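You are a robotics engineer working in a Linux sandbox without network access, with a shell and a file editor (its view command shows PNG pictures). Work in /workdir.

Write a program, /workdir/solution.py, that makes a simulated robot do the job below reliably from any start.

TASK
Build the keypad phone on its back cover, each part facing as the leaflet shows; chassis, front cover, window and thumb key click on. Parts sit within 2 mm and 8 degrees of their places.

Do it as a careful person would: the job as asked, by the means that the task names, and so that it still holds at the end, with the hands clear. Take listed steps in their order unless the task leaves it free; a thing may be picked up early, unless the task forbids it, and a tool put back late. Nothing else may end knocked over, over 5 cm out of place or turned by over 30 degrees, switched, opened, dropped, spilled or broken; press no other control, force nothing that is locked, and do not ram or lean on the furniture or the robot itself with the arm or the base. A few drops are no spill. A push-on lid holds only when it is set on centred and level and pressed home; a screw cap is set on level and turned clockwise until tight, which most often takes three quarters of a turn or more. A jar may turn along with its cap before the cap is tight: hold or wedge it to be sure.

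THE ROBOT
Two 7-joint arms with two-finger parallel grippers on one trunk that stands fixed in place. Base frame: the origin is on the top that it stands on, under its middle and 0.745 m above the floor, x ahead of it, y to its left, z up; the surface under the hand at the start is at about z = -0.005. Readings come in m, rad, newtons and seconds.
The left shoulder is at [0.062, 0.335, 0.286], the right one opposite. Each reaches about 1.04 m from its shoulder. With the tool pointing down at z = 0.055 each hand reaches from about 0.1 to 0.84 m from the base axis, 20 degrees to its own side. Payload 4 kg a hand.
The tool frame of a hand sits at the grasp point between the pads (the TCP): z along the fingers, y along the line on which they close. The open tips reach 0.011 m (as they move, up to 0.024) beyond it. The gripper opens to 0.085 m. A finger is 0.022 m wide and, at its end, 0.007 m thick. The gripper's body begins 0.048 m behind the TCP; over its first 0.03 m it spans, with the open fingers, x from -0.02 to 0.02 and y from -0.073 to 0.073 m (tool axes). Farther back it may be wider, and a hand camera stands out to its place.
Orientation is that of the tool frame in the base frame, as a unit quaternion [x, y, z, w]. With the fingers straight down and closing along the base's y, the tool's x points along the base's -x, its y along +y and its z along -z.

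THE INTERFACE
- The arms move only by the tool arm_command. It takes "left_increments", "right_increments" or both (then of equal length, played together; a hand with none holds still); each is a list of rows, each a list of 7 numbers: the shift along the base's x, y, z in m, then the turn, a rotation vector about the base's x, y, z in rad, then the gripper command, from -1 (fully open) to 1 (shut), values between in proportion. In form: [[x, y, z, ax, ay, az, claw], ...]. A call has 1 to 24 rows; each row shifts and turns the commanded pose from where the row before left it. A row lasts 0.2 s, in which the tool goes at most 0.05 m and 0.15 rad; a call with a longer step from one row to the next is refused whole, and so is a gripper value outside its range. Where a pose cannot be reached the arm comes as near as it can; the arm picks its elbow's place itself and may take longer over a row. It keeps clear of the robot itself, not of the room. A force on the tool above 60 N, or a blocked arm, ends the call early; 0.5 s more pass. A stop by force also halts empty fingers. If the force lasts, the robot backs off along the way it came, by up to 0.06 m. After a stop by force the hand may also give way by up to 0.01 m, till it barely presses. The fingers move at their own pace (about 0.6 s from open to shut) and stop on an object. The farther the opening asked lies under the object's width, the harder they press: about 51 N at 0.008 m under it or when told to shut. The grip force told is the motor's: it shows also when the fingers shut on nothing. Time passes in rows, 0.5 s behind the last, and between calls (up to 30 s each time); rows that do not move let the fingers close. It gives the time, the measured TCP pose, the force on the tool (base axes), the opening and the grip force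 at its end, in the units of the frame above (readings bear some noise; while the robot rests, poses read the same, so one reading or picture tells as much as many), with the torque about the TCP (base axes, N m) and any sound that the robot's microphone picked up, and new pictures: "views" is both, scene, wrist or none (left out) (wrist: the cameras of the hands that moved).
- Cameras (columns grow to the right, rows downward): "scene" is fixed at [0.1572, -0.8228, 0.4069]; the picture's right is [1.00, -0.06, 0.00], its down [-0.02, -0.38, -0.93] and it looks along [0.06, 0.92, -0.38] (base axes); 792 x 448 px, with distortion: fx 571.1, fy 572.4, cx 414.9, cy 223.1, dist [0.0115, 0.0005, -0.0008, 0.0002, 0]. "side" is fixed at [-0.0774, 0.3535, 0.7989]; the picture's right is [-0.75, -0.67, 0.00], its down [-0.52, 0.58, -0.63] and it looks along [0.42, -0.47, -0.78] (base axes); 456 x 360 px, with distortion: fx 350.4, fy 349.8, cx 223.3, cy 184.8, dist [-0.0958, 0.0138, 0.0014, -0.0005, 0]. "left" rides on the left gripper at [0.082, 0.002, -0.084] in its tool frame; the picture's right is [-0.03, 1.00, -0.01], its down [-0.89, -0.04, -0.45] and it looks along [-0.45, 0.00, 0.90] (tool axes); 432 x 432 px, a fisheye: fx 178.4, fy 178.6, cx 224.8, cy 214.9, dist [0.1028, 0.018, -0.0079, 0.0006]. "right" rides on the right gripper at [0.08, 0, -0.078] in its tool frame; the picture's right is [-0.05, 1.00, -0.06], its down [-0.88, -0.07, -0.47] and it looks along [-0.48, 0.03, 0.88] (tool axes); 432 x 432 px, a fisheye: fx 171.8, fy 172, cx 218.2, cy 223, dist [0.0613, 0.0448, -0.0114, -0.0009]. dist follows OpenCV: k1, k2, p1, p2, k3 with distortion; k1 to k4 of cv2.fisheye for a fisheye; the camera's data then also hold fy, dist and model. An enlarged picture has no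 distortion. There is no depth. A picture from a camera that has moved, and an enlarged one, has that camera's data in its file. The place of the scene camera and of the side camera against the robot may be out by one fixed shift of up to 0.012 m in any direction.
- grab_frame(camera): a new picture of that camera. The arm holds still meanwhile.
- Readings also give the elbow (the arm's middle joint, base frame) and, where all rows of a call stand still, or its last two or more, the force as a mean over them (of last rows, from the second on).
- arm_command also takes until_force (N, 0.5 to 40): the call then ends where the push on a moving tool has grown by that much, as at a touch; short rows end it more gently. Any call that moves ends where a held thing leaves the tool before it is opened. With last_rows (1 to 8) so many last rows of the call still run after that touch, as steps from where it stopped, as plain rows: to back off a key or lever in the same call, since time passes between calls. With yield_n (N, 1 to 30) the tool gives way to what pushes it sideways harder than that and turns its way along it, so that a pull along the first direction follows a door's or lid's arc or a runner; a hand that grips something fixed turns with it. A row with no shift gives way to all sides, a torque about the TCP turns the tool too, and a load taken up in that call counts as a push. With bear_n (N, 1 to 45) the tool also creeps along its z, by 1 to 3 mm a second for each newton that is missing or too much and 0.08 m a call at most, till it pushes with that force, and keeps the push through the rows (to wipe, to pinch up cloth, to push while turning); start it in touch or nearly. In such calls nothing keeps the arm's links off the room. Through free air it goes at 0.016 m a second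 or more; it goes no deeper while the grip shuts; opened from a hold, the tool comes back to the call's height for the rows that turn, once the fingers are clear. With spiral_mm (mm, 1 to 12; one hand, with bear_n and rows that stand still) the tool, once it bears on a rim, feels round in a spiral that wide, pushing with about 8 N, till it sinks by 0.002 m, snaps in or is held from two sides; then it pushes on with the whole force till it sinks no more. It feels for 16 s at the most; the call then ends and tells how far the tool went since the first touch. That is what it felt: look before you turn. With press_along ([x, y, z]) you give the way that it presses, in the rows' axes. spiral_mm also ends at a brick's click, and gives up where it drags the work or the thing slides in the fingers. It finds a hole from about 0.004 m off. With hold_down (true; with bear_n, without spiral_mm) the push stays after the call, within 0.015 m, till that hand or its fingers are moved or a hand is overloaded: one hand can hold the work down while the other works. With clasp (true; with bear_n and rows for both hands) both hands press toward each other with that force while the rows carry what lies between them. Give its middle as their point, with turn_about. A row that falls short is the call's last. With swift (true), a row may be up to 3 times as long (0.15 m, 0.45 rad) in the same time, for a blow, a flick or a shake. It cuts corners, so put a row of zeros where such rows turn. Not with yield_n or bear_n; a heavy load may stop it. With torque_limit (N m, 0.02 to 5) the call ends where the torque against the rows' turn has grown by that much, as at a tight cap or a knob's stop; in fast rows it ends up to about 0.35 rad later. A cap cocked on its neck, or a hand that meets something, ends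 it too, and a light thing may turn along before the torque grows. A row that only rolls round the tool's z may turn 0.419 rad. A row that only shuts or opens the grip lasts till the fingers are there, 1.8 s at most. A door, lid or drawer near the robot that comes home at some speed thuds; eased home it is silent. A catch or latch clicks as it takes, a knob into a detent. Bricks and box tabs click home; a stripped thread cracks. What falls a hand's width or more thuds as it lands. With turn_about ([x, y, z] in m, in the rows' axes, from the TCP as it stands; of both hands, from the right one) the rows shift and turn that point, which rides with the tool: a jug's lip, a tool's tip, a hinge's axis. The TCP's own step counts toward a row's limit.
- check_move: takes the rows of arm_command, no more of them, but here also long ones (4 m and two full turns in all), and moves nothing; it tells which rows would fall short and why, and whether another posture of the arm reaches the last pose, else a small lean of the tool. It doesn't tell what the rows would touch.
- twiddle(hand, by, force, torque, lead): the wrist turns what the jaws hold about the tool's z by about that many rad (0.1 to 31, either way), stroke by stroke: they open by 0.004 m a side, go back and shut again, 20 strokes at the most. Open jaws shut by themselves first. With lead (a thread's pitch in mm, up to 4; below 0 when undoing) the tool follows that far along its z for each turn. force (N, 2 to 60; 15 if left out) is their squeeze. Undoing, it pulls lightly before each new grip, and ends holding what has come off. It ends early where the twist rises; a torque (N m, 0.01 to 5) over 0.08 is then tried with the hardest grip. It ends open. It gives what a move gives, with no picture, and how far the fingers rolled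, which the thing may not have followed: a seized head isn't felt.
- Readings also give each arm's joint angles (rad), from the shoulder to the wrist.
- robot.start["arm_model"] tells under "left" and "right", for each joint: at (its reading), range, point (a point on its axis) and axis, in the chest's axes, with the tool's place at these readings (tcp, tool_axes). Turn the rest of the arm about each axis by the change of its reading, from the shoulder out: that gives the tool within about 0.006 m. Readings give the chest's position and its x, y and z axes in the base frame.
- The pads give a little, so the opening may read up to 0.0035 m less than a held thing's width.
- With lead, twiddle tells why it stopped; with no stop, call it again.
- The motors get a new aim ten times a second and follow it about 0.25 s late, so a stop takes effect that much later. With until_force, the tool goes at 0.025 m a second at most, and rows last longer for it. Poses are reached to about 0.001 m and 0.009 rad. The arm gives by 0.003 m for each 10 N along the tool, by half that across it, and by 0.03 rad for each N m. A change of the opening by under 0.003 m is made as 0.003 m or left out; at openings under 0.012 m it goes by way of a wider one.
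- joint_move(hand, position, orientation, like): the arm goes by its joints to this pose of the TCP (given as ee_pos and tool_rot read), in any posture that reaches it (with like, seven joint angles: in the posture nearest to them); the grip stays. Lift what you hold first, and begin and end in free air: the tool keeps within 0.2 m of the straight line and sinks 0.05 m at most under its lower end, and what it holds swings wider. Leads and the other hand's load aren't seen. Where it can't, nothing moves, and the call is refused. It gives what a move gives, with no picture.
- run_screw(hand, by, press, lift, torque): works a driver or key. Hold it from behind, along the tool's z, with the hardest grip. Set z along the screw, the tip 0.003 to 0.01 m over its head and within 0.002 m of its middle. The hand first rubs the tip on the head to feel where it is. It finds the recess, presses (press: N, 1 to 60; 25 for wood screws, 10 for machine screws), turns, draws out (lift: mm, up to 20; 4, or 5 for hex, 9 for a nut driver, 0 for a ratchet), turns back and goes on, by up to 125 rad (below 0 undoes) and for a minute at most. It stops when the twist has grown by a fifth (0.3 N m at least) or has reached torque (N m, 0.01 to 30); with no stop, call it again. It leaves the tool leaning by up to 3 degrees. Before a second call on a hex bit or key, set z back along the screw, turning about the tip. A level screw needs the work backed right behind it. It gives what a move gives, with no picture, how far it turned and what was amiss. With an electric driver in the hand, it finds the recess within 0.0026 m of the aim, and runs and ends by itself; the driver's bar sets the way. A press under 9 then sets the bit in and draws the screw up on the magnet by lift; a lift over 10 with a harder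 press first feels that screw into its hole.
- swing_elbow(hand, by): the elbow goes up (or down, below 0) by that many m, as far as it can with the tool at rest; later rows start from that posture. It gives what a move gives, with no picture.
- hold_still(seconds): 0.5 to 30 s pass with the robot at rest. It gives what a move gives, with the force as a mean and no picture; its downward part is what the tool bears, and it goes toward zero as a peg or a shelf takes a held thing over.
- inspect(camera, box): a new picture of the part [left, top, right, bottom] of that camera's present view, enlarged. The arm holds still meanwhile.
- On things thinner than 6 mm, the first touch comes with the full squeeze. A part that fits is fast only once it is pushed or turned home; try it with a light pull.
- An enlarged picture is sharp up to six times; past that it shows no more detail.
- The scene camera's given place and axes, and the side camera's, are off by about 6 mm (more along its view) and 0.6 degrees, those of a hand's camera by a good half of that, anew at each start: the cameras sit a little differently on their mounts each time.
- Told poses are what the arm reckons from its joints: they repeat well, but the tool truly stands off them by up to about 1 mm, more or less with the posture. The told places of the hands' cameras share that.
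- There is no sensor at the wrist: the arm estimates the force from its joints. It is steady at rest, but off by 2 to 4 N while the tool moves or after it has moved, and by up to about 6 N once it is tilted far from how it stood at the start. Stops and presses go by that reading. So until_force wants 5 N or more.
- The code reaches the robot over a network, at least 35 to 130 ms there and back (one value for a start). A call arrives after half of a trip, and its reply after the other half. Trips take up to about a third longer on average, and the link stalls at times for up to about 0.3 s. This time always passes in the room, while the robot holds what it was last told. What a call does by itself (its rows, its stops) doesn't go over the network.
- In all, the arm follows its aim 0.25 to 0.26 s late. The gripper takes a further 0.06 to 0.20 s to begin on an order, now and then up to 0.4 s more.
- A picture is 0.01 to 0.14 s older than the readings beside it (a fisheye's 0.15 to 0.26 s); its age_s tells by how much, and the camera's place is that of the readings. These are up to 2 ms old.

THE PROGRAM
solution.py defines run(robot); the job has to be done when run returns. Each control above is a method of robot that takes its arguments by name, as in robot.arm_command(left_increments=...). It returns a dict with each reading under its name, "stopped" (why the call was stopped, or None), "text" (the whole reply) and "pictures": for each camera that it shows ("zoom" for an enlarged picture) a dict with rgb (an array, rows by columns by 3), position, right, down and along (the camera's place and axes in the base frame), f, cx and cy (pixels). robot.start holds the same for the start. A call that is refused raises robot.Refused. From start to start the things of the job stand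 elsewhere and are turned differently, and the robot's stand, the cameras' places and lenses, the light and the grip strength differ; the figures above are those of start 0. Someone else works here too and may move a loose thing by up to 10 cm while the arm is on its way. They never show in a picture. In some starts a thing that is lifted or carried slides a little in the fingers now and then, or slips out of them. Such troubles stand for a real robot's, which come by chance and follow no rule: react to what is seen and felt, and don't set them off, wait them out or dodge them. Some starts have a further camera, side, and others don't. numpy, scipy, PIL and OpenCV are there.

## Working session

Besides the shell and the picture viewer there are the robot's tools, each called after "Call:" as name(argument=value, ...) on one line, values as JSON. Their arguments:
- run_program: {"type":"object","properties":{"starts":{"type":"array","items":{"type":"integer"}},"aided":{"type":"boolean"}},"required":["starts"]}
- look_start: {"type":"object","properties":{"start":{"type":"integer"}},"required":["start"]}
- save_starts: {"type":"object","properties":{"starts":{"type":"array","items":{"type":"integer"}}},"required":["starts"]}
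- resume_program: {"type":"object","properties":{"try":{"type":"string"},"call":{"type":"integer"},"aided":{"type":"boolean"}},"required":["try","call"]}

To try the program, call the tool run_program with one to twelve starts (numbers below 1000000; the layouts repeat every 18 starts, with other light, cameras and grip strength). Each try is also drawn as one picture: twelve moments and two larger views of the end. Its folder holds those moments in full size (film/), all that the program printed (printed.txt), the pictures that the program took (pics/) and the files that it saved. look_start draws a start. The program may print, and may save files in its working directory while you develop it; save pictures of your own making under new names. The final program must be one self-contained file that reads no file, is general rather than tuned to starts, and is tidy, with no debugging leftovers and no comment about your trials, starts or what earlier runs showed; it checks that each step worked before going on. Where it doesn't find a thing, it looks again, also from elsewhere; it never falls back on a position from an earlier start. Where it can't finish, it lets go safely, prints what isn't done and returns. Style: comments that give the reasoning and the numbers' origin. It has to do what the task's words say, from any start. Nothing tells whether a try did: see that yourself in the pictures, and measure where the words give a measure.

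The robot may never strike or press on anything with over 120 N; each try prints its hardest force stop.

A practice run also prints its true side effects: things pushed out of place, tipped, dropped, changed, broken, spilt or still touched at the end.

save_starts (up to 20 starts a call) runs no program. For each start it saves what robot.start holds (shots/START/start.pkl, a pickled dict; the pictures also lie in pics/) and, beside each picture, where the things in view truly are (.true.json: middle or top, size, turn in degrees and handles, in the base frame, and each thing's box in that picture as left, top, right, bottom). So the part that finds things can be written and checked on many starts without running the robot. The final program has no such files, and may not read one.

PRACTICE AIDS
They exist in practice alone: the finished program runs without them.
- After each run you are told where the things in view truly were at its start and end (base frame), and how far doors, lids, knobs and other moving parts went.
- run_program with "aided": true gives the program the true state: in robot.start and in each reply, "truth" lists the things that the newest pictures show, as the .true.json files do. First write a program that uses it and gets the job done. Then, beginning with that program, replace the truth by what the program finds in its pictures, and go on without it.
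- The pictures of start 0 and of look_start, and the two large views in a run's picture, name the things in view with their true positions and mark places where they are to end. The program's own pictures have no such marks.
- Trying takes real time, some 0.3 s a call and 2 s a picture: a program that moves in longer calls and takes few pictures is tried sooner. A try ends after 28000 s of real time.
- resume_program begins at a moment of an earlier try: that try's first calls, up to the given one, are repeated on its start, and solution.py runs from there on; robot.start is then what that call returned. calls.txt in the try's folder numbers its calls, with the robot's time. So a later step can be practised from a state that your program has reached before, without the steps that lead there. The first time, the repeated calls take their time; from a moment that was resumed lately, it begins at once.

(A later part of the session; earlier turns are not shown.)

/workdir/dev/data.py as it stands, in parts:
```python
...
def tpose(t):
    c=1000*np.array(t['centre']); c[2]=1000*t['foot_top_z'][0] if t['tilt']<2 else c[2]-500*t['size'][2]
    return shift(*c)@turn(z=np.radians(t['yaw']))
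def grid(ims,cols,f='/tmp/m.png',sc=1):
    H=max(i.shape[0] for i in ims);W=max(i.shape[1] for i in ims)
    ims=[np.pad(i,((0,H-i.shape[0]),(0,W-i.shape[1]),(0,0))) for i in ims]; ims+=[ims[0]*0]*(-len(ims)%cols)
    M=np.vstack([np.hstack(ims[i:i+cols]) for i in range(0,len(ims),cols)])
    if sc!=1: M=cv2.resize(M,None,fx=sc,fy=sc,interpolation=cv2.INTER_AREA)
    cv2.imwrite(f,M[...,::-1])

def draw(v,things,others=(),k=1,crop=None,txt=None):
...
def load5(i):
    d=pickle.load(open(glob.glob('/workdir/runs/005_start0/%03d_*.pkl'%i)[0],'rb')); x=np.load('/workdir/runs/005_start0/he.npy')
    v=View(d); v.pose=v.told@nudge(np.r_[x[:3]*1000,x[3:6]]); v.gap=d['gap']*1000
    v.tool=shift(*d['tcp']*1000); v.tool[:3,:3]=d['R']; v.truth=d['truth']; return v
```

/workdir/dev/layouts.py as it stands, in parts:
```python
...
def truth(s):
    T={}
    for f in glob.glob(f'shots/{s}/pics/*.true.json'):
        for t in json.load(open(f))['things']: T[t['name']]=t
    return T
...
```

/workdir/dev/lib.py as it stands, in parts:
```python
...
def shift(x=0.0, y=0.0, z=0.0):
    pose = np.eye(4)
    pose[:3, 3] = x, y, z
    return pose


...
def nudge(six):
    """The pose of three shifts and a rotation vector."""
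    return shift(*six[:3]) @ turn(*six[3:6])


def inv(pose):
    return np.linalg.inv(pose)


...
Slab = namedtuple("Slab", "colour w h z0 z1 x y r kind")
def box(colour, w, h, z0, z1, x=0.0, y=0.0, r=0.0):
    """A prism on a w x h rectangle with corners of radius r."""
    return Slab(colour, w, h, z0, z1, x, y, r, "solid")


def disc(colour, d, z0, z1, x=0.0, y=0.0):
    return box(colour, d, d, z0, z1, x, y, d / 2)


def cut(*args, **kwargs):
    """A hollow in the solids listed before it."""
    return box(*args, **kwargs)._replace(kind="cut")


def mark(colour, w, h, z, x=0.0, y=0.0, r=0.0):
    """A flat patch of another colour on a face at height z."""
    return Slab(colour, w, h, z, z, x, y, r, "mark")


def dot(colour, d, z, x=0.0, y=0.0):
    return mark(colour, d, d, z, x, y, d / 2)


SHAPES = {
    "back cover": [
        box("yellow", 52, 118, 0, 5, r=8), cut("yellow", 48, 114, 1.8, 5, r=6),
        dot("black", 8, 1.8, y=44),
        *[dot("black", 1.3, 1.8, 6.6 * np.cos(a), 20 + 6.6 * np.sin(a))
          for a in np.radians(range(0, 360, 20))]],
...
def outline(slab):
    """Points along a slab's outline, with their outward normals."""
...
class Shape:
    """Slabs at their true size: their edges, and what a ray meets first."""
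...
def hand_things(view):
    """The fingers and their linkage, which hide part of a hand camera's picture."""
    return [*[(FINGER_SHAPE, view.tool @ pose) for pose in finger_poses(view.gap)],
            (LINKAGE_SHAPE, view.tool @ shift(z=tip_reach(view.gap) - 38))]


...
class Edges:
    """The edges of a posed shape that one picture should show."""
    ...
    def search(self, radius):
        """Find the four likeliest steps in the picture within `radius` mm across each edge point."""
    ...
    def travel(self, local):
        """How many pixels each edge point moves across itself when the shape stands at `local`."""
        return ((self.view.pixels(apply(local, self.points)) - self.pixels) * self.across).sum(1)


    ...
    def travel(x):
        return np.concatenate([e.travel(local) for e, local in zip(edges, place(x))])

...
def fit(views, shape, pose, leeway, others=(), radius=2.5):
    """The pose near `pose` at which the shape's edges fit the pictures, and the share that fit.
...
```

```bash
cd /workdir/dev; cat build.sh data.py collect.py mont.py; cat /tmp/t.py
```

```text
#!/bin/bash
cd /workdir; cat dev/src/*.py > dev/lib.py; cat dev/lib.py $@ > solution.py
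import sys,glob,pickle; sys.path.insert(0,'/workdir/dev')
from lib import *
import lib
def load(l):
    D=pickle.load(open([f for f in sorted(glob.glob('/workdir/runs/*_start%d/data.pkl'%l))][0],'rb'))
    vs=[]
    for tag,side,d in D['views']:
        v=View.__new__(View); v.__dict__.update(d); v.tag=tag; v.side=side; vs.append(v)
    D['views']=vs
    return D
def tpose(t):
    c=1000*np.array(t['centre']); c[2]=1000*t['foot_top_z'][0] if t['tilt']<2 else c[2]-500*t['size'][2]
    return shift(*c)@turn(z=np.radians(t['yaw']))
def grid(ims,cols,f='/tmp/m.png',sc=1):
    H=max(i.shape[0] for i in ims);W=max(i.shape[1] for i in ims)
    ims=[np.pad(i,((0,H-i.shape[0]),(0,W-i.shape[1]),(0,0))) for i in ims]; ims+=[ims[0]*0]*(-len(ims)%cols)
    M=np.vstack([np.hstack(ims[i:i+cols]) for i in range(0,len(ims),cols)])
    if sc!=1: M=cv2.resize(M,None,fx=sc,fy=sc,interpolation=cv2.INTER_AREA)
    cv2.imwrite(f,M[...,::-1])

def draw(v,things,others=(),k=1,crop=None,txt=None):
    im=cv2.resize(v.rgb,None,fx=k,fy=k,interpolation=cv2.INTER_CUBIC); allp=[]
    for sh,po in things:
        e=Edges(v,sh,po,[t for t in things if t[1] is not po]+list(others))
        for p,t in zip((e.pixels+.5)*k-.5,e.trust): cv2.circle(im,(int(round(p[0]*8)),int(round(p[1]*8))),5,(255,0,255) if t==1 else (0,255,0),-1,cv2.LINE_AA,3); allp.append(p)
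    if crop and allp:
        allp=np.array(allp); c=(allp.min(0)+allp.max(0))/2; h=np.ptp(allp,axis=0).max()*.58+4
        im=cv2.resize(cv2.getRectSubPix(im,(int(2*h),int(2*h)),tuple(c.tolist())),(crop,crop),interpolation=cv2.INTER_AREA)
    elif crop: im=cv2.resize(im,(crop,crop))
    if txt: cv2.putText(im,txt,(2,12),0,.42,(255,255,255))
    return im
def load5(i):
    d=pickle.load(open(glob.glob('/workdir/runs/005_start0/%03d_*.pkl'%i)[0],'rb')); x=np.load('/workdir/runs/005_start0/he.npy')
    v=View(d); v.pose=v.told@nudge(np.r_[x[:3]*1000,x[3:6]]); v.gap=d['gap']*1000
    v.tool=shift(*d['tcp']*1000); v.tool[:3,:3]=d['R']; v.truth=d['truth']; return v
import pickle
NAMES={'back cover':'back cover','camera module':'camera','loudspeaker':'speaker','phone battery':'battery','chassis':'chassis','front cover':'front cover','buzzer motor':'buzzer','earpiece':'earpiece','main board':'board','screen module':'screen','keypad':'keypad','screen window':'window','thumb key':'thumb key'}
def run(robot):
    A={s:Arm(robot,s) for s in('left','right')}; D={'views':[],'truth':{}}; sg={'left':1,'right':-1}; log=open('log.txt','w')
    def keep(tag,a,v): D['views'].append((tag,a.side,dict(v.__dict__))); return v
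    def travel(a,goal,h=80,tag=''):
        for lw in(False,True):
            p=route(a.aim,goal,h,lw)
            if a.can_follow(p):
                st=a.follow(*p,rest=2); print(tag,a.side,lw,np.round(goal[:3,3]),a.joints,np.round(a.pose[:3,3]-goal[:3,3],1),st,file=log); return True
            print('  no',tag,a.side,lw,np.round(goal[:3,3]),a.check,file=log)
        return False
    for s,a in A.items():
        a.follow(placed(a.aim,[*a.aim[:2,3],340]))
    for s,a in sorted(A.items(),key=lambda k:k[1].pose[1,3]*sg[k[0]]):
        travel(a,shift(340,sg[s]*170,320)@turn(y=0.3)@DOWN,340,'survey')
    for s,a in A.items():
        rep=robot.grab_frame(camera=s); keep('wide',a,View(rep['pictures'][s],a))
        for t in rep['truth']+robot.start['truth']: D['truth'][NAMES.get(t['name'],t['name'])]=t
    T=D['truth']; B=shift(*1000*np.array(T['back cover']['centre']))@turn(z=np.radians(T['back cover']['yaw']+90))
    for u in(-70,70):
        for v in(-240,-80,80,240):
            P=apply(B,[u,v,0]); a=A['left' if P[1]>0 else 'right']; keep('tile',a,a.zoom(ring(P,140)))
    def park(a):
        a.follow(placed(a.aim,[*a.aim[:2,3],340])); a.park(); print('park',a.joints,a.pose[:3,3],file=log)
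    def look(a,P,back,lat,h,tag,r):
        for yaw in(0,-.7,.7,-1.5,1.5):
            F=placed(B,P)@turn(z=yaw); R=placed(F@DOWN,[0,0,0]); goal=placed(R,apply(F,[-back,lat,h])-apply(R,a.mount[:3,3]))
            if travel(a,goal,80,tag): keep(tag,a,a.zoom(ring(P,r))); return True
    park(A['left']); todo=[n for n in NAMES.values() if n!='back cover']
    for s in('right','left'):
        a=A[s]; a.get_ready(); print('ready',a.joints,file=log)
        travel(a,placed(B@DOWN,B[:3,3]+[0,0,330]),330,'in')
        for k,(back,lat,h) in enumerate([(60,0,280),(30,80,150),(30,-80,150),(80,0,190)]):
            look(a,B[:3,3],back,lat,h,'back cover',72)
            if k==0:
                for y in(-45,45): keep('finger',a,a.zoom(apply(a.pose,[[0,y,-25],[0,y,20],[15,y,15]])))
                a.set_opening(20); keep('finger',a,a.zoom(apply(a.pose,[[0,-22,-15],[0,22,-15],[15,0,30]]))); a.opening=85.
            if k==3:
                g=np.random.default_rng().uniform(30,75); a.set_opening(g); keep('finger',a,a.zoom(apply(a.pose,[[0,-g/2-12,-15],[0,g/2+12,-15],[15,0,30]]))); a.set_opening(85)
        for n in list(todo):
            P=1000*np.array(T[n]['centre'])
            if s=='right' and norm(P[:2]-[60,-330])<330: continue
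            r=max(T[n]['size'])*550+25
            if look(a,P,45,45,160,n,r) and look(a,P,45,-45,160,n,r-15): todo.remove(n)
        if s=='right': park(a)
    todo and print('left over',todo)
    for s,a in A.items(): D[s]=a.mount
    pickle.dump(D,open('data.pkl','wb')); log.close()
import sys
from PIL import Image, ImageDraw
import os
out=sys.argv[1]; cols=int(sys.argv[2]); sc=float(sys.argv[3]); fs=sys.argv[4:]
ims=[Image.open(f).convert('RGB') for f in fs]
ims=[i.resize((int(i.width*sc),int(i.height*sc)),Image.LANCZOS) for i in ims]
W=max(i.width for i in ims);H=max(i.height for i in ims)
M=Image.new('RGB',(W*cols,H*((len(ims)+cols-1)//cols)))
for k,(i,f) in enumerate(zip(ims,fs)):
    ImageDraw.Draw(i).text((2,2),os.path.basename(f),fill=(255,255,0)); M.paste(i,(k%cols*W,k//cols*H))
M.save(out)
import sys; sys.path.insert(0,'/workdir/dev')
from data import *
import time
V=[load5(i) for i in range(8,113)]
print(np.std([(inv(v.tool)@v.told)[:3,3] for v in V],0))
ims=[draw(load5(i),[(FINGER_SHAPE,load5(i).tool@p) for p in finger_poses(load5(i).gap)],crop=380) for i in(9,13,16)]
for n,tn,i0,c in[('back cover',0,29,12),('chassis',0,41,12),('front cover',0,53,12),('board','main board',65,12),('window','screen window',77,4),('thumb key',0,81,4),('keypad',0,85,4),('screen','screen module',89,4),('buzzer','buzzer motor',93,4),('earpiece',0,97,4),('battery','phone battery',101,4),('speaker','loudspeaker',105,4),('camera','camera module',109,4)]:
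    vs=[load5(i) for i in range(i0,i0+c)]; sh=Shape(SHAPES[n],1.024); p=tpose(vs[0].truth[tn or n]); t=time.time()
    q,s=fit(vs,sh,p,[3,3,3,.05,.05,.05]); print(n,np.round(q[:3,3]-p[:3,3],2),np.round(q[2,3]+1.32,2),np.round(np.degrees(rotvec(q@inv(p))),1),round(s,2),round(time.time()-t,2))
    if n!='board': ims.append(draw(vs[1 if c==4 else 5],[(sh,q)],hand_things(vs[1 if c==4 else 5]),k=2,crop=380))
grid(ims,5)
```

```bash
cd /workdir; ls runs; ls runs/005_start0 | head -30; python3 /tmp/t.py
```

```text
002_start0
005_start0
006_start0
007_start0
007_start12
008_start6
009_start1
009_start10
009_start11
009_start13
009_start2
009_start3
009_start4
009_start5
009_start6
009_start7
009_start8
009_start9
010_start14
010_start15
010_start16
010_start17
000_leaf.pkl
000_leaf.png
001_leaf.pkl
001_leaf.png
002_leaf.pkl
002_leaf.png
003_leaf.pkl
003_leaf.png
004_leaf.pkl
004_leaf.png
005_leaf.pkl
005_leaf.png
006_leaf.pkl
006_leaf.png
007_leaf.pkl
007_leaf.png
008_fing.pkl
008_fing.png
009_fing.pkl
009_fing.png
010_fing.pkl
010_fing.png
011_fing.pkl
011_fing.png
012_fing.pkl
012_fing.png
013_fing.pkl
013_fing.png
014_fing.pkl
014_fing.png
[0.16821871 0.1557762  0.19022781]
back cover [-0.51  0.18 -0.39] -0.07 [ 0.2 -0.1  0.1] 0.61 0.31
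chassis [-0.74  0.48 -0.41] -0.09 [ 0.2  0.  -0.1] 0.79 0.19
front cover [-0.75  0.69 -0.51] -0.19 [ 0.1  0.1 -0. ] 0.6 0.48
board [-0.43  0.8  -0.37] 6.95 [ 0.1  0.  -0.4] 0.69 0.38
window [ 0.04  0.63 -0.73] 6.59 [0.  0.2 0.2] 0.85 0.05
thumb key [ 0.17  0.83 -0.25] 0.07 [0.2 0.2 0. ] 0.49 0.04
keypad [-0.3   0.41  0.46] 7.78 [ 0.1 -0.  -0.6] 0.72 0.15
screen [-0.5   0.73 -0.41] 6.91 [ 0.   0.1 -0.6] 0.87 0.06
buzzer [-0.64  1.17 -0.62] -0.3 [0.8 1.8 0. ] 0.53 0.04
earpiece [-0.08  1.05 -0.39] -0.07 [ 0.3  0.1 -0.5] 0.76 0.05
battery [-1.1   0.57 -0.36] 6.96 [ 0.1 -0.1  0.2] 0.57 0.05
speaker [-0.79  0.74 -0.32] 7.0 [0.3 0.5 0. ] 0.47 0.05
camera [-1.09  0.43 -0.32] 7.0 [ 0.1 -0.5  0. ] 0.71 0.05
```

View /tmp/m.png

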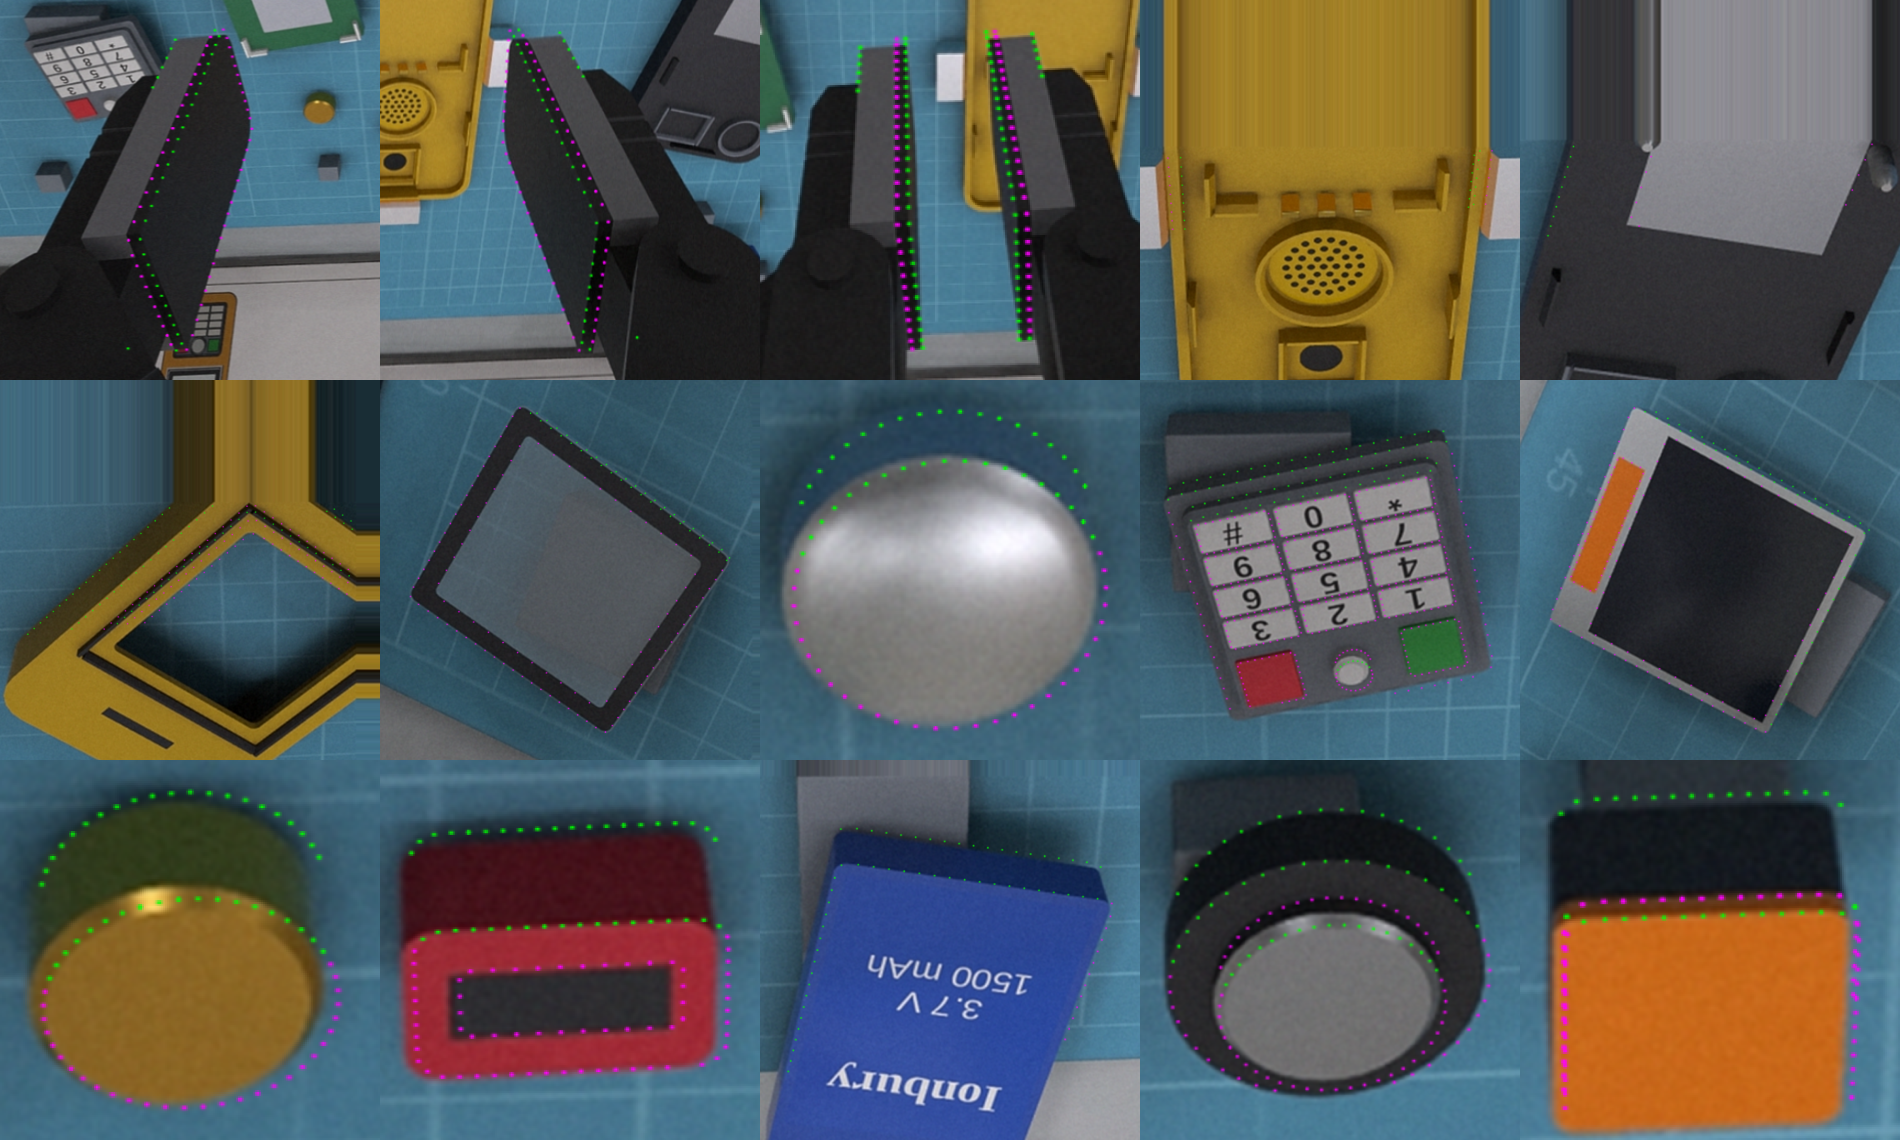

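View /workdir/start0/pics/000_scene.png

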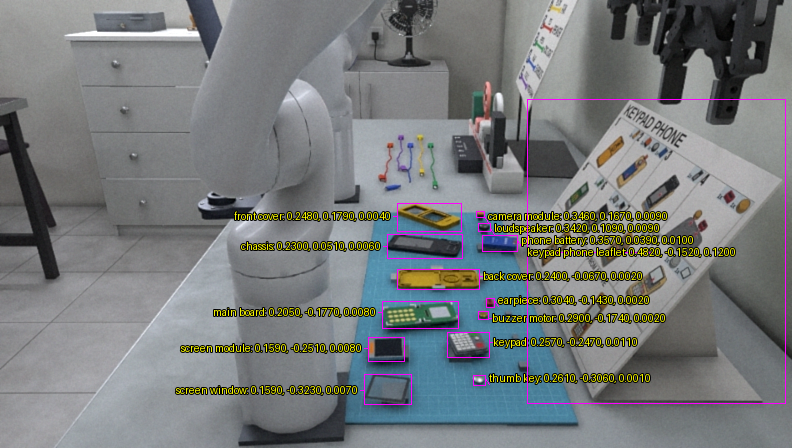

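```bash
cd /workdir/runs/005_start0; python3 ../../dev/mont.py /tmp/m.png 4 1.1 029_*.png 030_*.png 031_*.png 035_*.png 036_*.png 037_*.png 038_*.png 040_*.png 043_*.png 046_*.png 049_*.png 052_*.png
```

```text
(no output)
```

View /tmp/m.png

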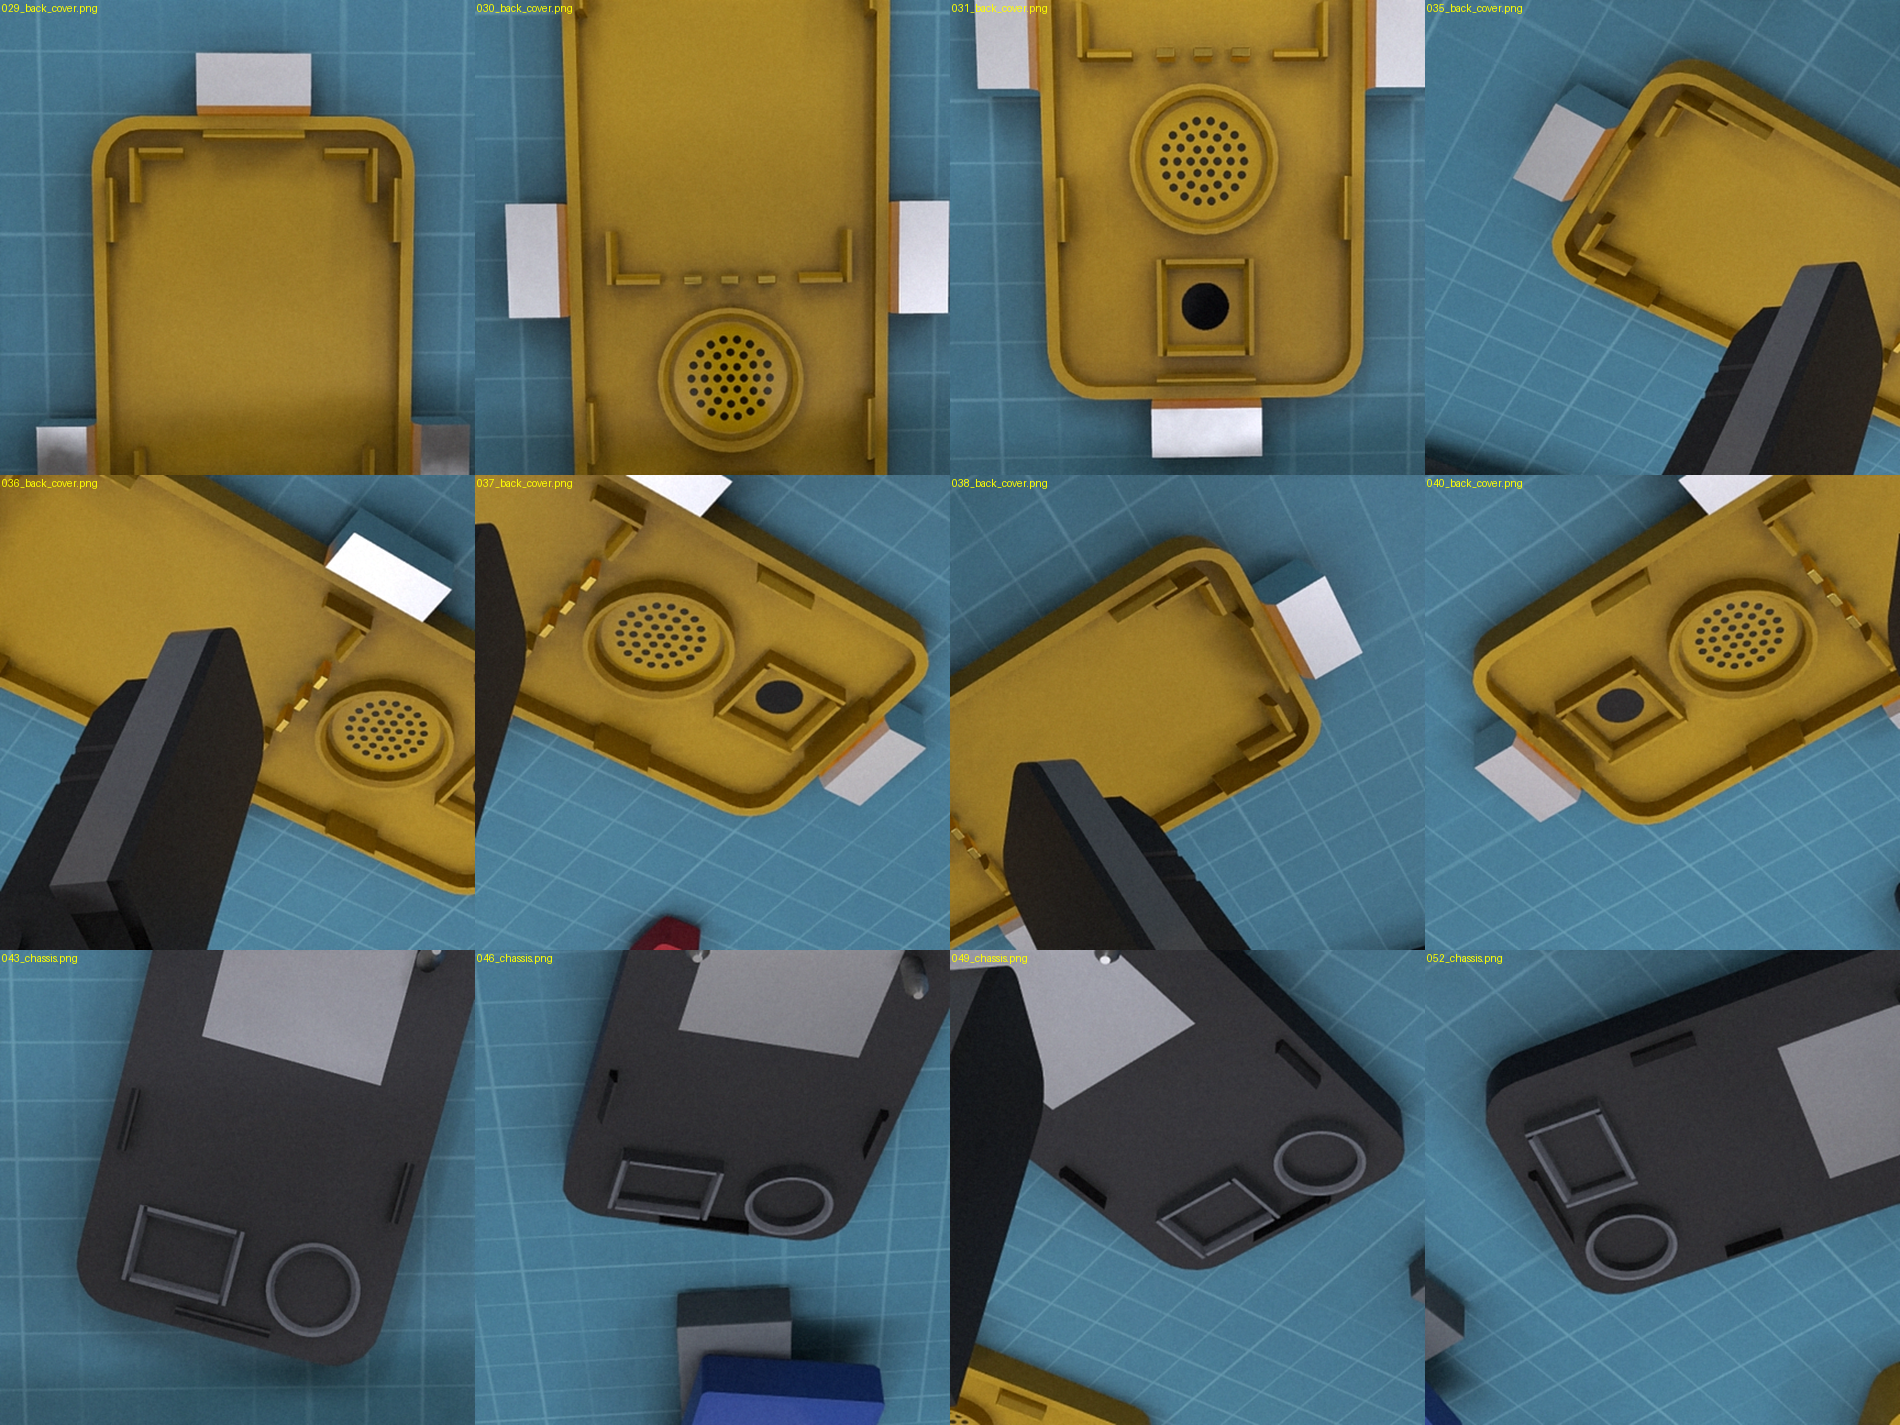

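```bash
cd /workdir/dev; cat > refine.py <<'EOF'
from data import *
def rim_ids(sh):
    ids=[]
    for i,s in enumerate(sh.slabs):
        n=len(outline(s)[0])
        for c in range(1 if s.kind=='mark' else 2): ids+= [2*i+c]*n
    return np.array(ids)
def refine(vs,slabs,scale,pose,zfix=None,occ=True,its=6,show=None,others=(),prior=.4):
    """params per slab: w,h,z0,z1,x,y,r"""
    P=np.array([s[1:-1] for s in slabs],float); P0=P.copy(); drift=np.zeros((len(vs),3))
    oc=lambda v:[*others,*(hand_things(v)[:2] if occ else [])]
    import lib; H=lib.hand_things; lib.hand_things=lambda v:H(v)[:2]
    pose,_=fit(vs,Shape(slabs,scale),pose,[3,3,3,.05,.05,.05],others); lib.hand_things=H
    for it in range(its):
        sl=[Slab(s.colour,*p,s.kind) for s,p in zip(slabs,P)]; sh=Shape(sl,scale); ids=rim_ids(sh); key={tuple(np.round(p,6)):k for k,p in enumerate(sh.points)}
        N=P.size+6+drift.size; A=np.zeros((N,N)); b=np.zeros(N); res=[]
        for j,v in enumerate(vs):
            q=shift(*drift[j])@pose; e=Edges(v,sh,q,oc(v))
            if len(e.points)<5: continue
            e.search(.9); k=np.array([key[tuple(np.round(p,6))] for p in e.points]); loc=inv(v.pose)@q
            J3=np.stack([e.travel(loc@shift(*1e-3*a))/1e-3 for a in np.eye(3)],1)
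            J=np.zeros((len(k),N)); si=ids[k]//2; top=ids[k]%2==0; r=np.arange(len(k)); nn=sh.normals[k]; ismark=np.array([s.kind=='mark' for s in sl])[si]
            rnd=np.array([abs(s.w-2*s.r)<1e-3 and abs(s.w-s.h)<1e-3 for s in slabs])[si]; Jn=(J3*nn).sum(1)*scale
            J[r,si*7]=np.where(rnd,Jn/2,Jn*np.abs(nn[:,0])/2); J[r,si*7+1]=np.where(rnd,0,Jn*np.abs(nn[:,1])/2); J[r,si*7+2+top]=J3[:,2]*scale
            J[r,si*7+4]=J3[:,0]*scale; J[r,si*7+5]=J3[:,1]*scale; J[r,si*7+6]=np.where(rnd,0,Jn*(1-np.abs(nn).sum(1)))
            for a in range(6): J[:,P.size+a]=e.travel(loc@nudge(1e-4*np.eye(6)[a]))/1e-4
            J[:,P.size+6+3*j:P.size+9+3*j]=J3@q[:3,:3].T
            wd=np.hypot([.4,.3,.2,.15,.12,.1,.1,.1][it]*e.zoom,.6); pu=e.weights*np.exp(-.5*(e.offsets/wd)**2); w=e.trust/(pu.sum(1)+.15)/(3*wd**2)
            A+=(J.T*(w*pu.sum(1)))@J; b+=J.T@(w*(pu*e.offsets).sum(1))
        sd=np.full(P.shape,prior); sd[0,4:6]=1e-3
        f=1/np.r_[sd.ravel(),[5]*3,[.1]*3,[.25]*drift.size]**2; cur=np.r_[(P-P0).ravel(),[0]*6,drift.ravel()]
        if zfix is not None: f[P.size+2]=1e4; cur[P.size+2]=pose[2,3]-zfix
        C=np.linalg.inv(A+np.diag(f)); d=C@(b-f*cur); S=np.sqrt(np.diag(C))[:P.size].reshape(P.shape)
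        P+=d[:P.size].reshape(P.shape); pose=pose@nudge(d[P.size:P.size+6]); drift+=d[P.size+6:].reshape(-1,3)
        for s,p in zip(slabs,P):
            if abs(s.w-2*s.r)<1e-3 and abs(s.w-s.h)<1e-3: p[1]=p[0]; p[6]=p[0]/2
            p[6]=max(p[6],0) if s.r else 0
            if s.kind=='mark': p[2]=p[3]
        R=P.copy()
        for i,s in enumerate(slabs):   # keep cuts open
            if s.kind=='cut':
                for t,p in zip(slabs[:i],P):
                    if t.kind=='solid' and abs(t.z1-s.z1)<1e-6: p[3]=P[i,3]=(p[3]+P[i,3])/2
    for i,(s,p,sg) in enumerate(zip(slabs,R,S)):
        if show is None or i in show: print('  ',s.kind,s.colour,' '.join('%s=%.2f%s'%(n,x,'?' if g>.2 else '') for n,x,g in zip('w h z0 z1 x y r'.split(),p,sg) if g<prior*.97))
    print('   z',round(pose[2,3],2),'drift',np.round(drift.std(0),2))
    return Shape([Slab(s.colour,*p,s.kind) for s,p in zip(slabs,P)],scale),pose,drift
IDX={'back cover':(0,29,12),'chassis':(0,41,12),'front cover':(0,53,12),'board':('main board',65,12),'window':('screen window',77,4),'thumb key':(0,81,4),'keypad':(0,85,4),'screen':('screen module',89,4),'buzzer':('buzzer motor',93,4),'earpiece':(0,97,4),'battery':('phone battery',101,4),'speaker':('loudspeaker',105,4),'camera':('camera module',109,4)}
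def go(n,slabs,zfix=None,pics=(1,),crop=470,**k):
    tn,i0,c=IDX[n]; vs=[load5(i) for i in range(i0,i0+c)]; t=vs[0].truth[tn or n]; print(n,t['size'],t['foot_top_z'])
    sh,q,dr=refine(vs,slabs,1.024,tpose(t),zfix,**k)
    return [draw(vs[j],[(sh,shift(*dr[j])@q)],k=2,crop=crop) for j in pics]
EOF
cat > /tmp/t.py <<'EOF'
import sys; sys.path.insert(0,'/workdir/dev')
from refine import *
ims=[]
ims+=go('back cover',[box("yellow", 52, 118, 0, 5, r=8), cut("yellow", 48, 114, 1.8, 5, r=6),dot("black", 8, 1.8, y=44),
  disc("orange",24.6,1.8,4.5,y=20),cut("black",22.6,22.6,3.3,4.5,y=20,r=11.3),box("orange",16.5,16.5,1.8,4.5,y=44),cut("black",14.5,14.5,3.3,4.5,y=44),
  box("white",18.5,8,0,4,y=64.5),box("white",18.5,8,0,4,y=-64.5),box("white",8,18.5,0,4,x=31.5),box("white",8,18.5,0,4,x=-31.5),
  *[dot("black", 1.3, 1.8, 6.6 * np.cos(a), 20 + 6.6 * np.sin(a)) for a in np.radians(range(0, 360, 20))]],-1.32,(2,8),show=[*range(12),20])
ims+=go('chassis',[box("black", 52, 118, 0, 7, r=8), mark("steel", 30, 60, 7, y=-18),
  disc("grey",16.5,7,9.5,-13.4,47.4),cut("black",14.5,14.5,8.3,9.5,-13.4,47.4,7.25),box("grey",18.5,13.5,7,9.5,9.1,47.3),cut("black",16.5,11.5,8.3,9.5,9.1,47.3),
  disc("white",1.6,12.5,13.5,17,-9.2),disc("white",1.6,12.5,13.5,-17,-9.2)],-1.32,(2,4))
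ims+=go('front cover',SHAPES['front cover'],-1.32,(1,4))
ims+=go('board',SHAPES['board'],None,(1,4),show=[0,1,2,3,7,13,17])
grid(ims,4)
EOF
python3 /tmp/t.py
```

```text
back cover [0.053, 0.121, 0.008] [-0.001, 0.006]
   solid yellow w=52.01 h=117.93 z0=-0.20 z1=4.74 x=0.00 y=-0.00 r=8.16
   cut yellow w=47.84 h=113.80 z0=1.62 z1=4.78 x=0.00 y=-0.07 r=6.12
   mark black 
   solid orange w=24.01 z0=1.67 z1=4.74 x=0.00 y=20.01
   cut black w=22.74? z0=3.84? x=0.01 y=20.18
   solid orange w=15.86 h=16.01 z0=1.57 z1=4.81 x=0.00 y=43.91
   cut black w=14.26 h=14.24 z0=2.85 z1=4.76 x=0.00 y=43.96
   solid white w=18.44 h=8.64 z0=0.04 z1=3.82 x=-0.11 y=64.75
   solid white w=18.36 h=8.21 z0=-0.06 z1=4.64 x=-0.08 y=-64.84
   solid white w=8.22 h=18.66 z0=0.02 z1=4.59 x=31.77 y=0.24
   solid white w=8.23 h=18.45 z0=-0.52 z1=5.31 x=-31.78 y=0.31
   mark black 
   mark black 
   z -1.32 drift [0.25 0.32 0.13]
chassis [0.053, 0.121, 0.014] [-0.001, 0.012]
   solid black w=51.98 h=117.90 z0=-0.03 z1=6.89 x=-0.00 y=0.00 r=8.20
   mark steel w=30.00 h=59.97 z1=7.02 x=-0.00 y=-17.97
   solid grey w=15.51 z0=6.79 z1=9.40 x=-12.99 y=46.93
   cut black w=14.17 z0=8.73 z1=9.44 x=-13.09 y=47.12
   solid grey w=17.57 h=12.57 z0=6.67 z1=9.41 x=8.99 y=46.95
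   cut black w=15.99 h=11.02 z0=8.83 z1=9.36 x=8.92 y=47.01
   solid white w=1.37 z0=12.49? z1=13.37 x=17.01 y=-8.98
   solid white w=1.38 z0=12.42? z1=13.40 x=-17.01 y=-9.00
   z -1.32 drift [0.25 0.22 0.14]
front cover [0.053, 0.121, 0.011] [-0.001, 0.01]
   solid yellow w=52.01 h=117.89 z0=-0.12 z1=9.40 x=-0.00 y=-0.00 r=8.22
   mark black w=15.94 h=2.34 z1=9.54 x=0.02 y=46.92
   solid black w=42.87 h=44.91 z0=9.01 z1=11.23 x=-0.02 y=15.03
   cut black w=41.23 h=42.85 z0=9.31 z1=11.83 x=0.14 y=14.98
   cut yellow w=34.82 h=36.80 z0=7.26 z1=9.40 x=0.01 y=14.98 r=1.53
   cut yellow w=37.21? h=37.19? z0=8.21 z1=9.42 x=0.02 y=-32.96 r=2.53?
   cut yellow w=47.98? z0=-0.05? x=0.05?
   z -1.32 drift [0.28 0.29 0.15]
board [0.045, 0.094, 0.005] [0.006, 0.011]
   solid green w=44.02 h=91.93 z0=-0.12 z1=2.91 x=0.00 y=-0.00 r=1.80
   mark steel w=24.77 h=23.29 z1=3.05 x=0.04 y=25.78
   mark black w=16.37 h=3.50 z1=3.05 x=-0.00 y=8.91
   mark gold w=5.63 z1=3.04 x=-10.66 y=-10.20
   mark gold w=5.68 z1=3.01 x=-10.67 y=-37.96
   mark gold w=5.65 z1=3.01 x=10.66 y=-10.19
   mark gold w=5.68 z1=2.98 x=10.65 y=-37.97
   z 5.69 drift [0.25 0.17 0.16]
```

View /tmp/m.png

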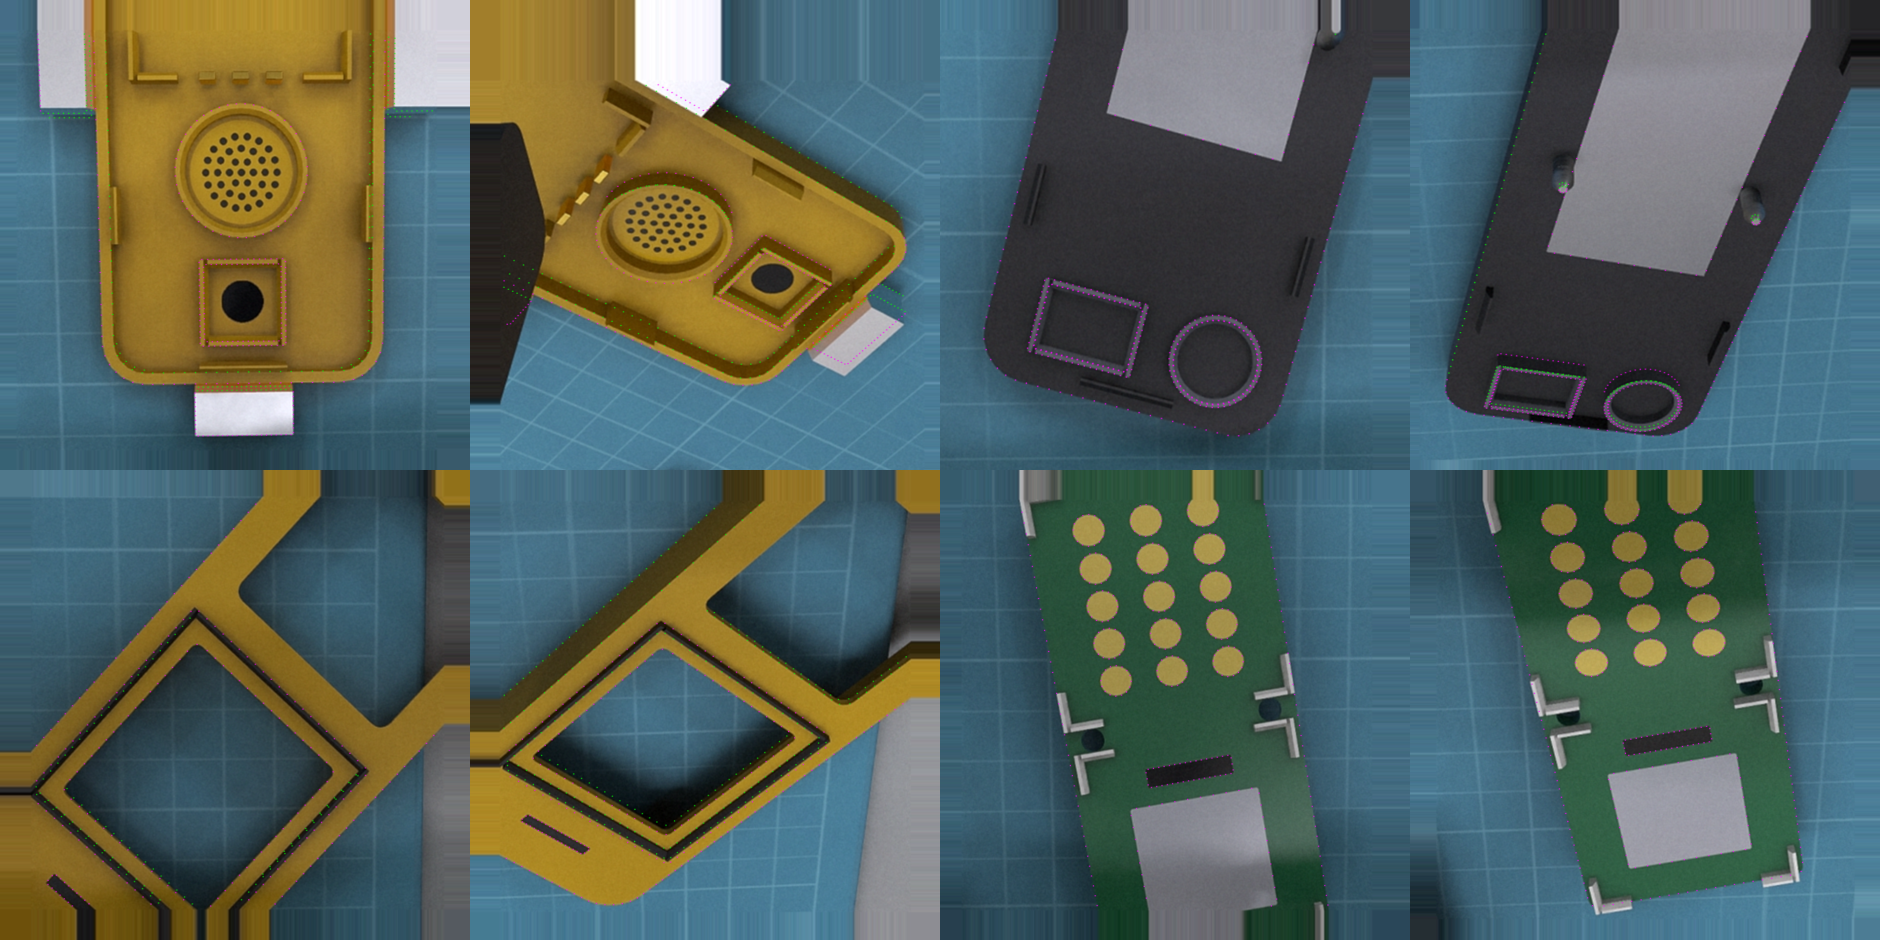

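```bash
cd /workdir/dev
cat > /tmp/t.py <<'EOF'
import sys; sys.path.insert(0,'/workdir/dev')
from refine import *
ims=[]
ims+=go('back cover',[box("yellow", 52, 118, 0, 5, r=8), cut("yellow", 48, 114, 1.8, 5, r=6),dot("black", 8, 1.8, y=44),
  box("white",18.5,8.5,0,6,y=64.7),box("white",18.5,8.5,0,6,y=-64.7),box("white",8.5,18.5,0,6,x=31.7),box("white",8.5,18.5,0,6,x=-31.7),
  *[dot("black", 1.3, 1.8, 6.6 * np.cos(a), 20 + 6.6 * np.sin(a)) for a in np.radians(range(0, 360, 20))]],-1.32,(8,),show=[*range(8),12,16,21],crop=380)
ims+=go('window',SHAPES['window'],None,crop=380,prior=.7)
ims+=go('thumb key',[disc("steel", 12.4, 0, 3.2)],-1.32,crop=380,prior=.7)
ims+=go('keypad',SHAPES['keypad'],None,crop=380,prior=.7,show=[0,1,2,3,4,5,8,13,16])
ims+=go('screen',SHAPES['screen'],None,crop=380,prior=.7)
ims+=go('buzzer',[disc("gold", 12, 0, 5.2),disc("orange", 10.8, 5.2, 5.8)],-1.32,crop=380,prior=.7)
for n,z in(('earpiece',-1.32),('battery',None),('camera',None)): ims+=go(n,SHAPES[n],z,crop=380,prior=.7)
ims+=go('speaker',[disc("black", 20, 0, 4.5), disc("steel", 14, 4.5, 6.3), disc("white", 13, 6.3, 6.8)],None,crop=380,prior=.7)
grid(ims,5)
EOF
python3 /tmp/t.py
```

```text
back cover [0.053, 0.121, 0.008] [-0.001, 0.006]
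   solid yellow w=52.04 h=117.99 z0=-0.25 z1=4.67 x=-0.00 y=-0.00 r=8.15
   cut yellow w=47.87 h=113.86 z0=1.56 z1=4.71 x=0.01 y=-0.07 r=6.15
   mark black w=7.93 z1=1.86 x=0.04 y=43.95
   solid white w=18.13 h=8.09 z0=-0.08 z1=6.67 x=-0.01 y=64.41
   solid white w=18.13 h=8.10 z0=-0.17 z1=6.68 x=-0.00 y=-64.39
   solid white w=8.10 h=18.14 z0=-0.19 z1=6.67 x=31.39 y=0.01
   solid white w=8.08 h=18.14 z0=-0.16 z1=6.66 x=-31.40 y=0.01
   mark black w=1.26 z1=1.83 x=6.61 y=20.00
   mark black w=1.27 z1=1.83 x=-1.14 y=26.50
   mark black w=1.26 z1=1.83 x=-6.60 y=20.00
   mark black w=1.28 z1=1.83 x=1.15 y=13.51
   z -1.32 drift [0.27 0.34 0.13]
window [0.041, 0.043, 0.003] [0.006, 0.008]
   solid black w=39.67 h=41.61 z0=1.67? z1=1.81? x=-0.00 y=-0.00 r=1.42
   mark clear w=33.01 h=35.01 z1=1.72? x=0.01 y=0.03
   z 6.09 drift [0.06 0.11 0.1 ]
thumb key [0.013, 0.013, 0.005] [-0.001, 0.004]
   solid steel w=12.43 z0=-0.36? z1=3.86? x=-0.00 y=-0.00
   z -1.32 drift [0.37 0.19 0.11]
keypad [0.041, 0.041, 0.01] [0.006, 0.015]
   solid grey w=40.01 h=39.98 z0=0.19? z1=3.47 x=0.00 y=-0.00 r=1.60
   solid grey w=34.31 h=36.08 z0=2.95? z1=6.06 x=-0.07 y=-0.21 r=1.98?
   mark green w=8.64 h=8.70 z1=6.29 x=-11.97 y=11.23
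   mark red w=8.39 h=8.49 z1=6.54? x=11.96 y=11.20
   solid white w=5.01 z0=6.25? z1=8.08 x=-0.00 y=11.27
   mark white w=10.10 h=4.71 z1=6.67? x=-11.20 y=2.16
   mark white w=10.10 h=4.73 z1=6.55? x=-11.20 y=-14.30
   mark white w=10.12 h=4.72 z1=6.58? x=11.15 y=2.17
   mark white w=10.13 h=4.73 z1=6.60? x=11.14 y=-14.31
   z 6.34 drift [0.38 0.19 0.18]
screen [0.039, 0.041, 0.004] [0.006, 0.01]
   solid steel w=38.11 h=40.11 z0=0.29? z1=4.04? x=0.00 y=0.00 r=1.10
   mark glass w=34.96 h=31.97 z1=4.13? x=0.00 y=2.49
   mark orange w=21.96 h=4.46 z1=4.15? x=-0.00 y=-17.03
   z 5.63 drift [0.11 0.09 0.02]
buzzer [0.012, 0.012, 0.006] [-0.001, 0.005]
   solid gold w=11.96 z0=-0.18? z1=5.30 x=-0.00 y=0.00
   solid orange w=11.20 z0=5.24? z1=5.86 x=0.20 y=-0.15
   z -1.32 drift [0.24 0.22 0.21]
earpiece [0.014, 0.009, 0.006] [-0.001, 0.005]
   solid red w=14.07 h=9.07 z0=0.47? z1=5.88 x=0.00 y=0.00 r=1.62
   mark black w=9.96 h=3.96 z1=6.01 x=-0.01 y=-0.00
   z -1.32 drift [0.23 0.28 0.18]
battery [0.037, 0.055, 0.008] [0.006, 0.013]
   solid blue w=36.00 h=53.99 z0=0.58? z1=7.30? x=-0.00 y=0.00 r=1.62
   mark gold w=4.04 h=5.63 z1=7.37? x=-5.99 y=24.23
   mark gold w=4.03 h=5.63 z1=7.38? x=0.00 y=24.23
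   mark gold w=4.02 h=5.61 z1=7.38? x=5.99 y=24.23
   z 5.91 drift [0.27 0.19 0.23]
camera [0.012, 0.012, 0.007] [0.006, 0.013]
   solid black w=12.17 h=12.24 z0=0.60? z1=5.87? x=-0.00 y=0.00 r=1.26
   solid orange w=12.08 h=12.05 z0=5.80? z1=6.74? x=0.02 y=-0.06 r=1.16
   z 5.9 drift [0.29 0.22 0.14]
speaker [0.02, 0.02, 0.007] [0.006, 0.013]
   solid black w=20.00 z0=0.21? z1=4.43? x=-0.00 y=-0.00
   solid steel w=14.00 z0=5.39? z1=5.82? x=0.02 y=-0.01
   solid white w=12.86 z0=6.15? z1=6.40? x=0.00 y=0.04
   z 6.03 drift [0.28 0.19 0.2 ]
```

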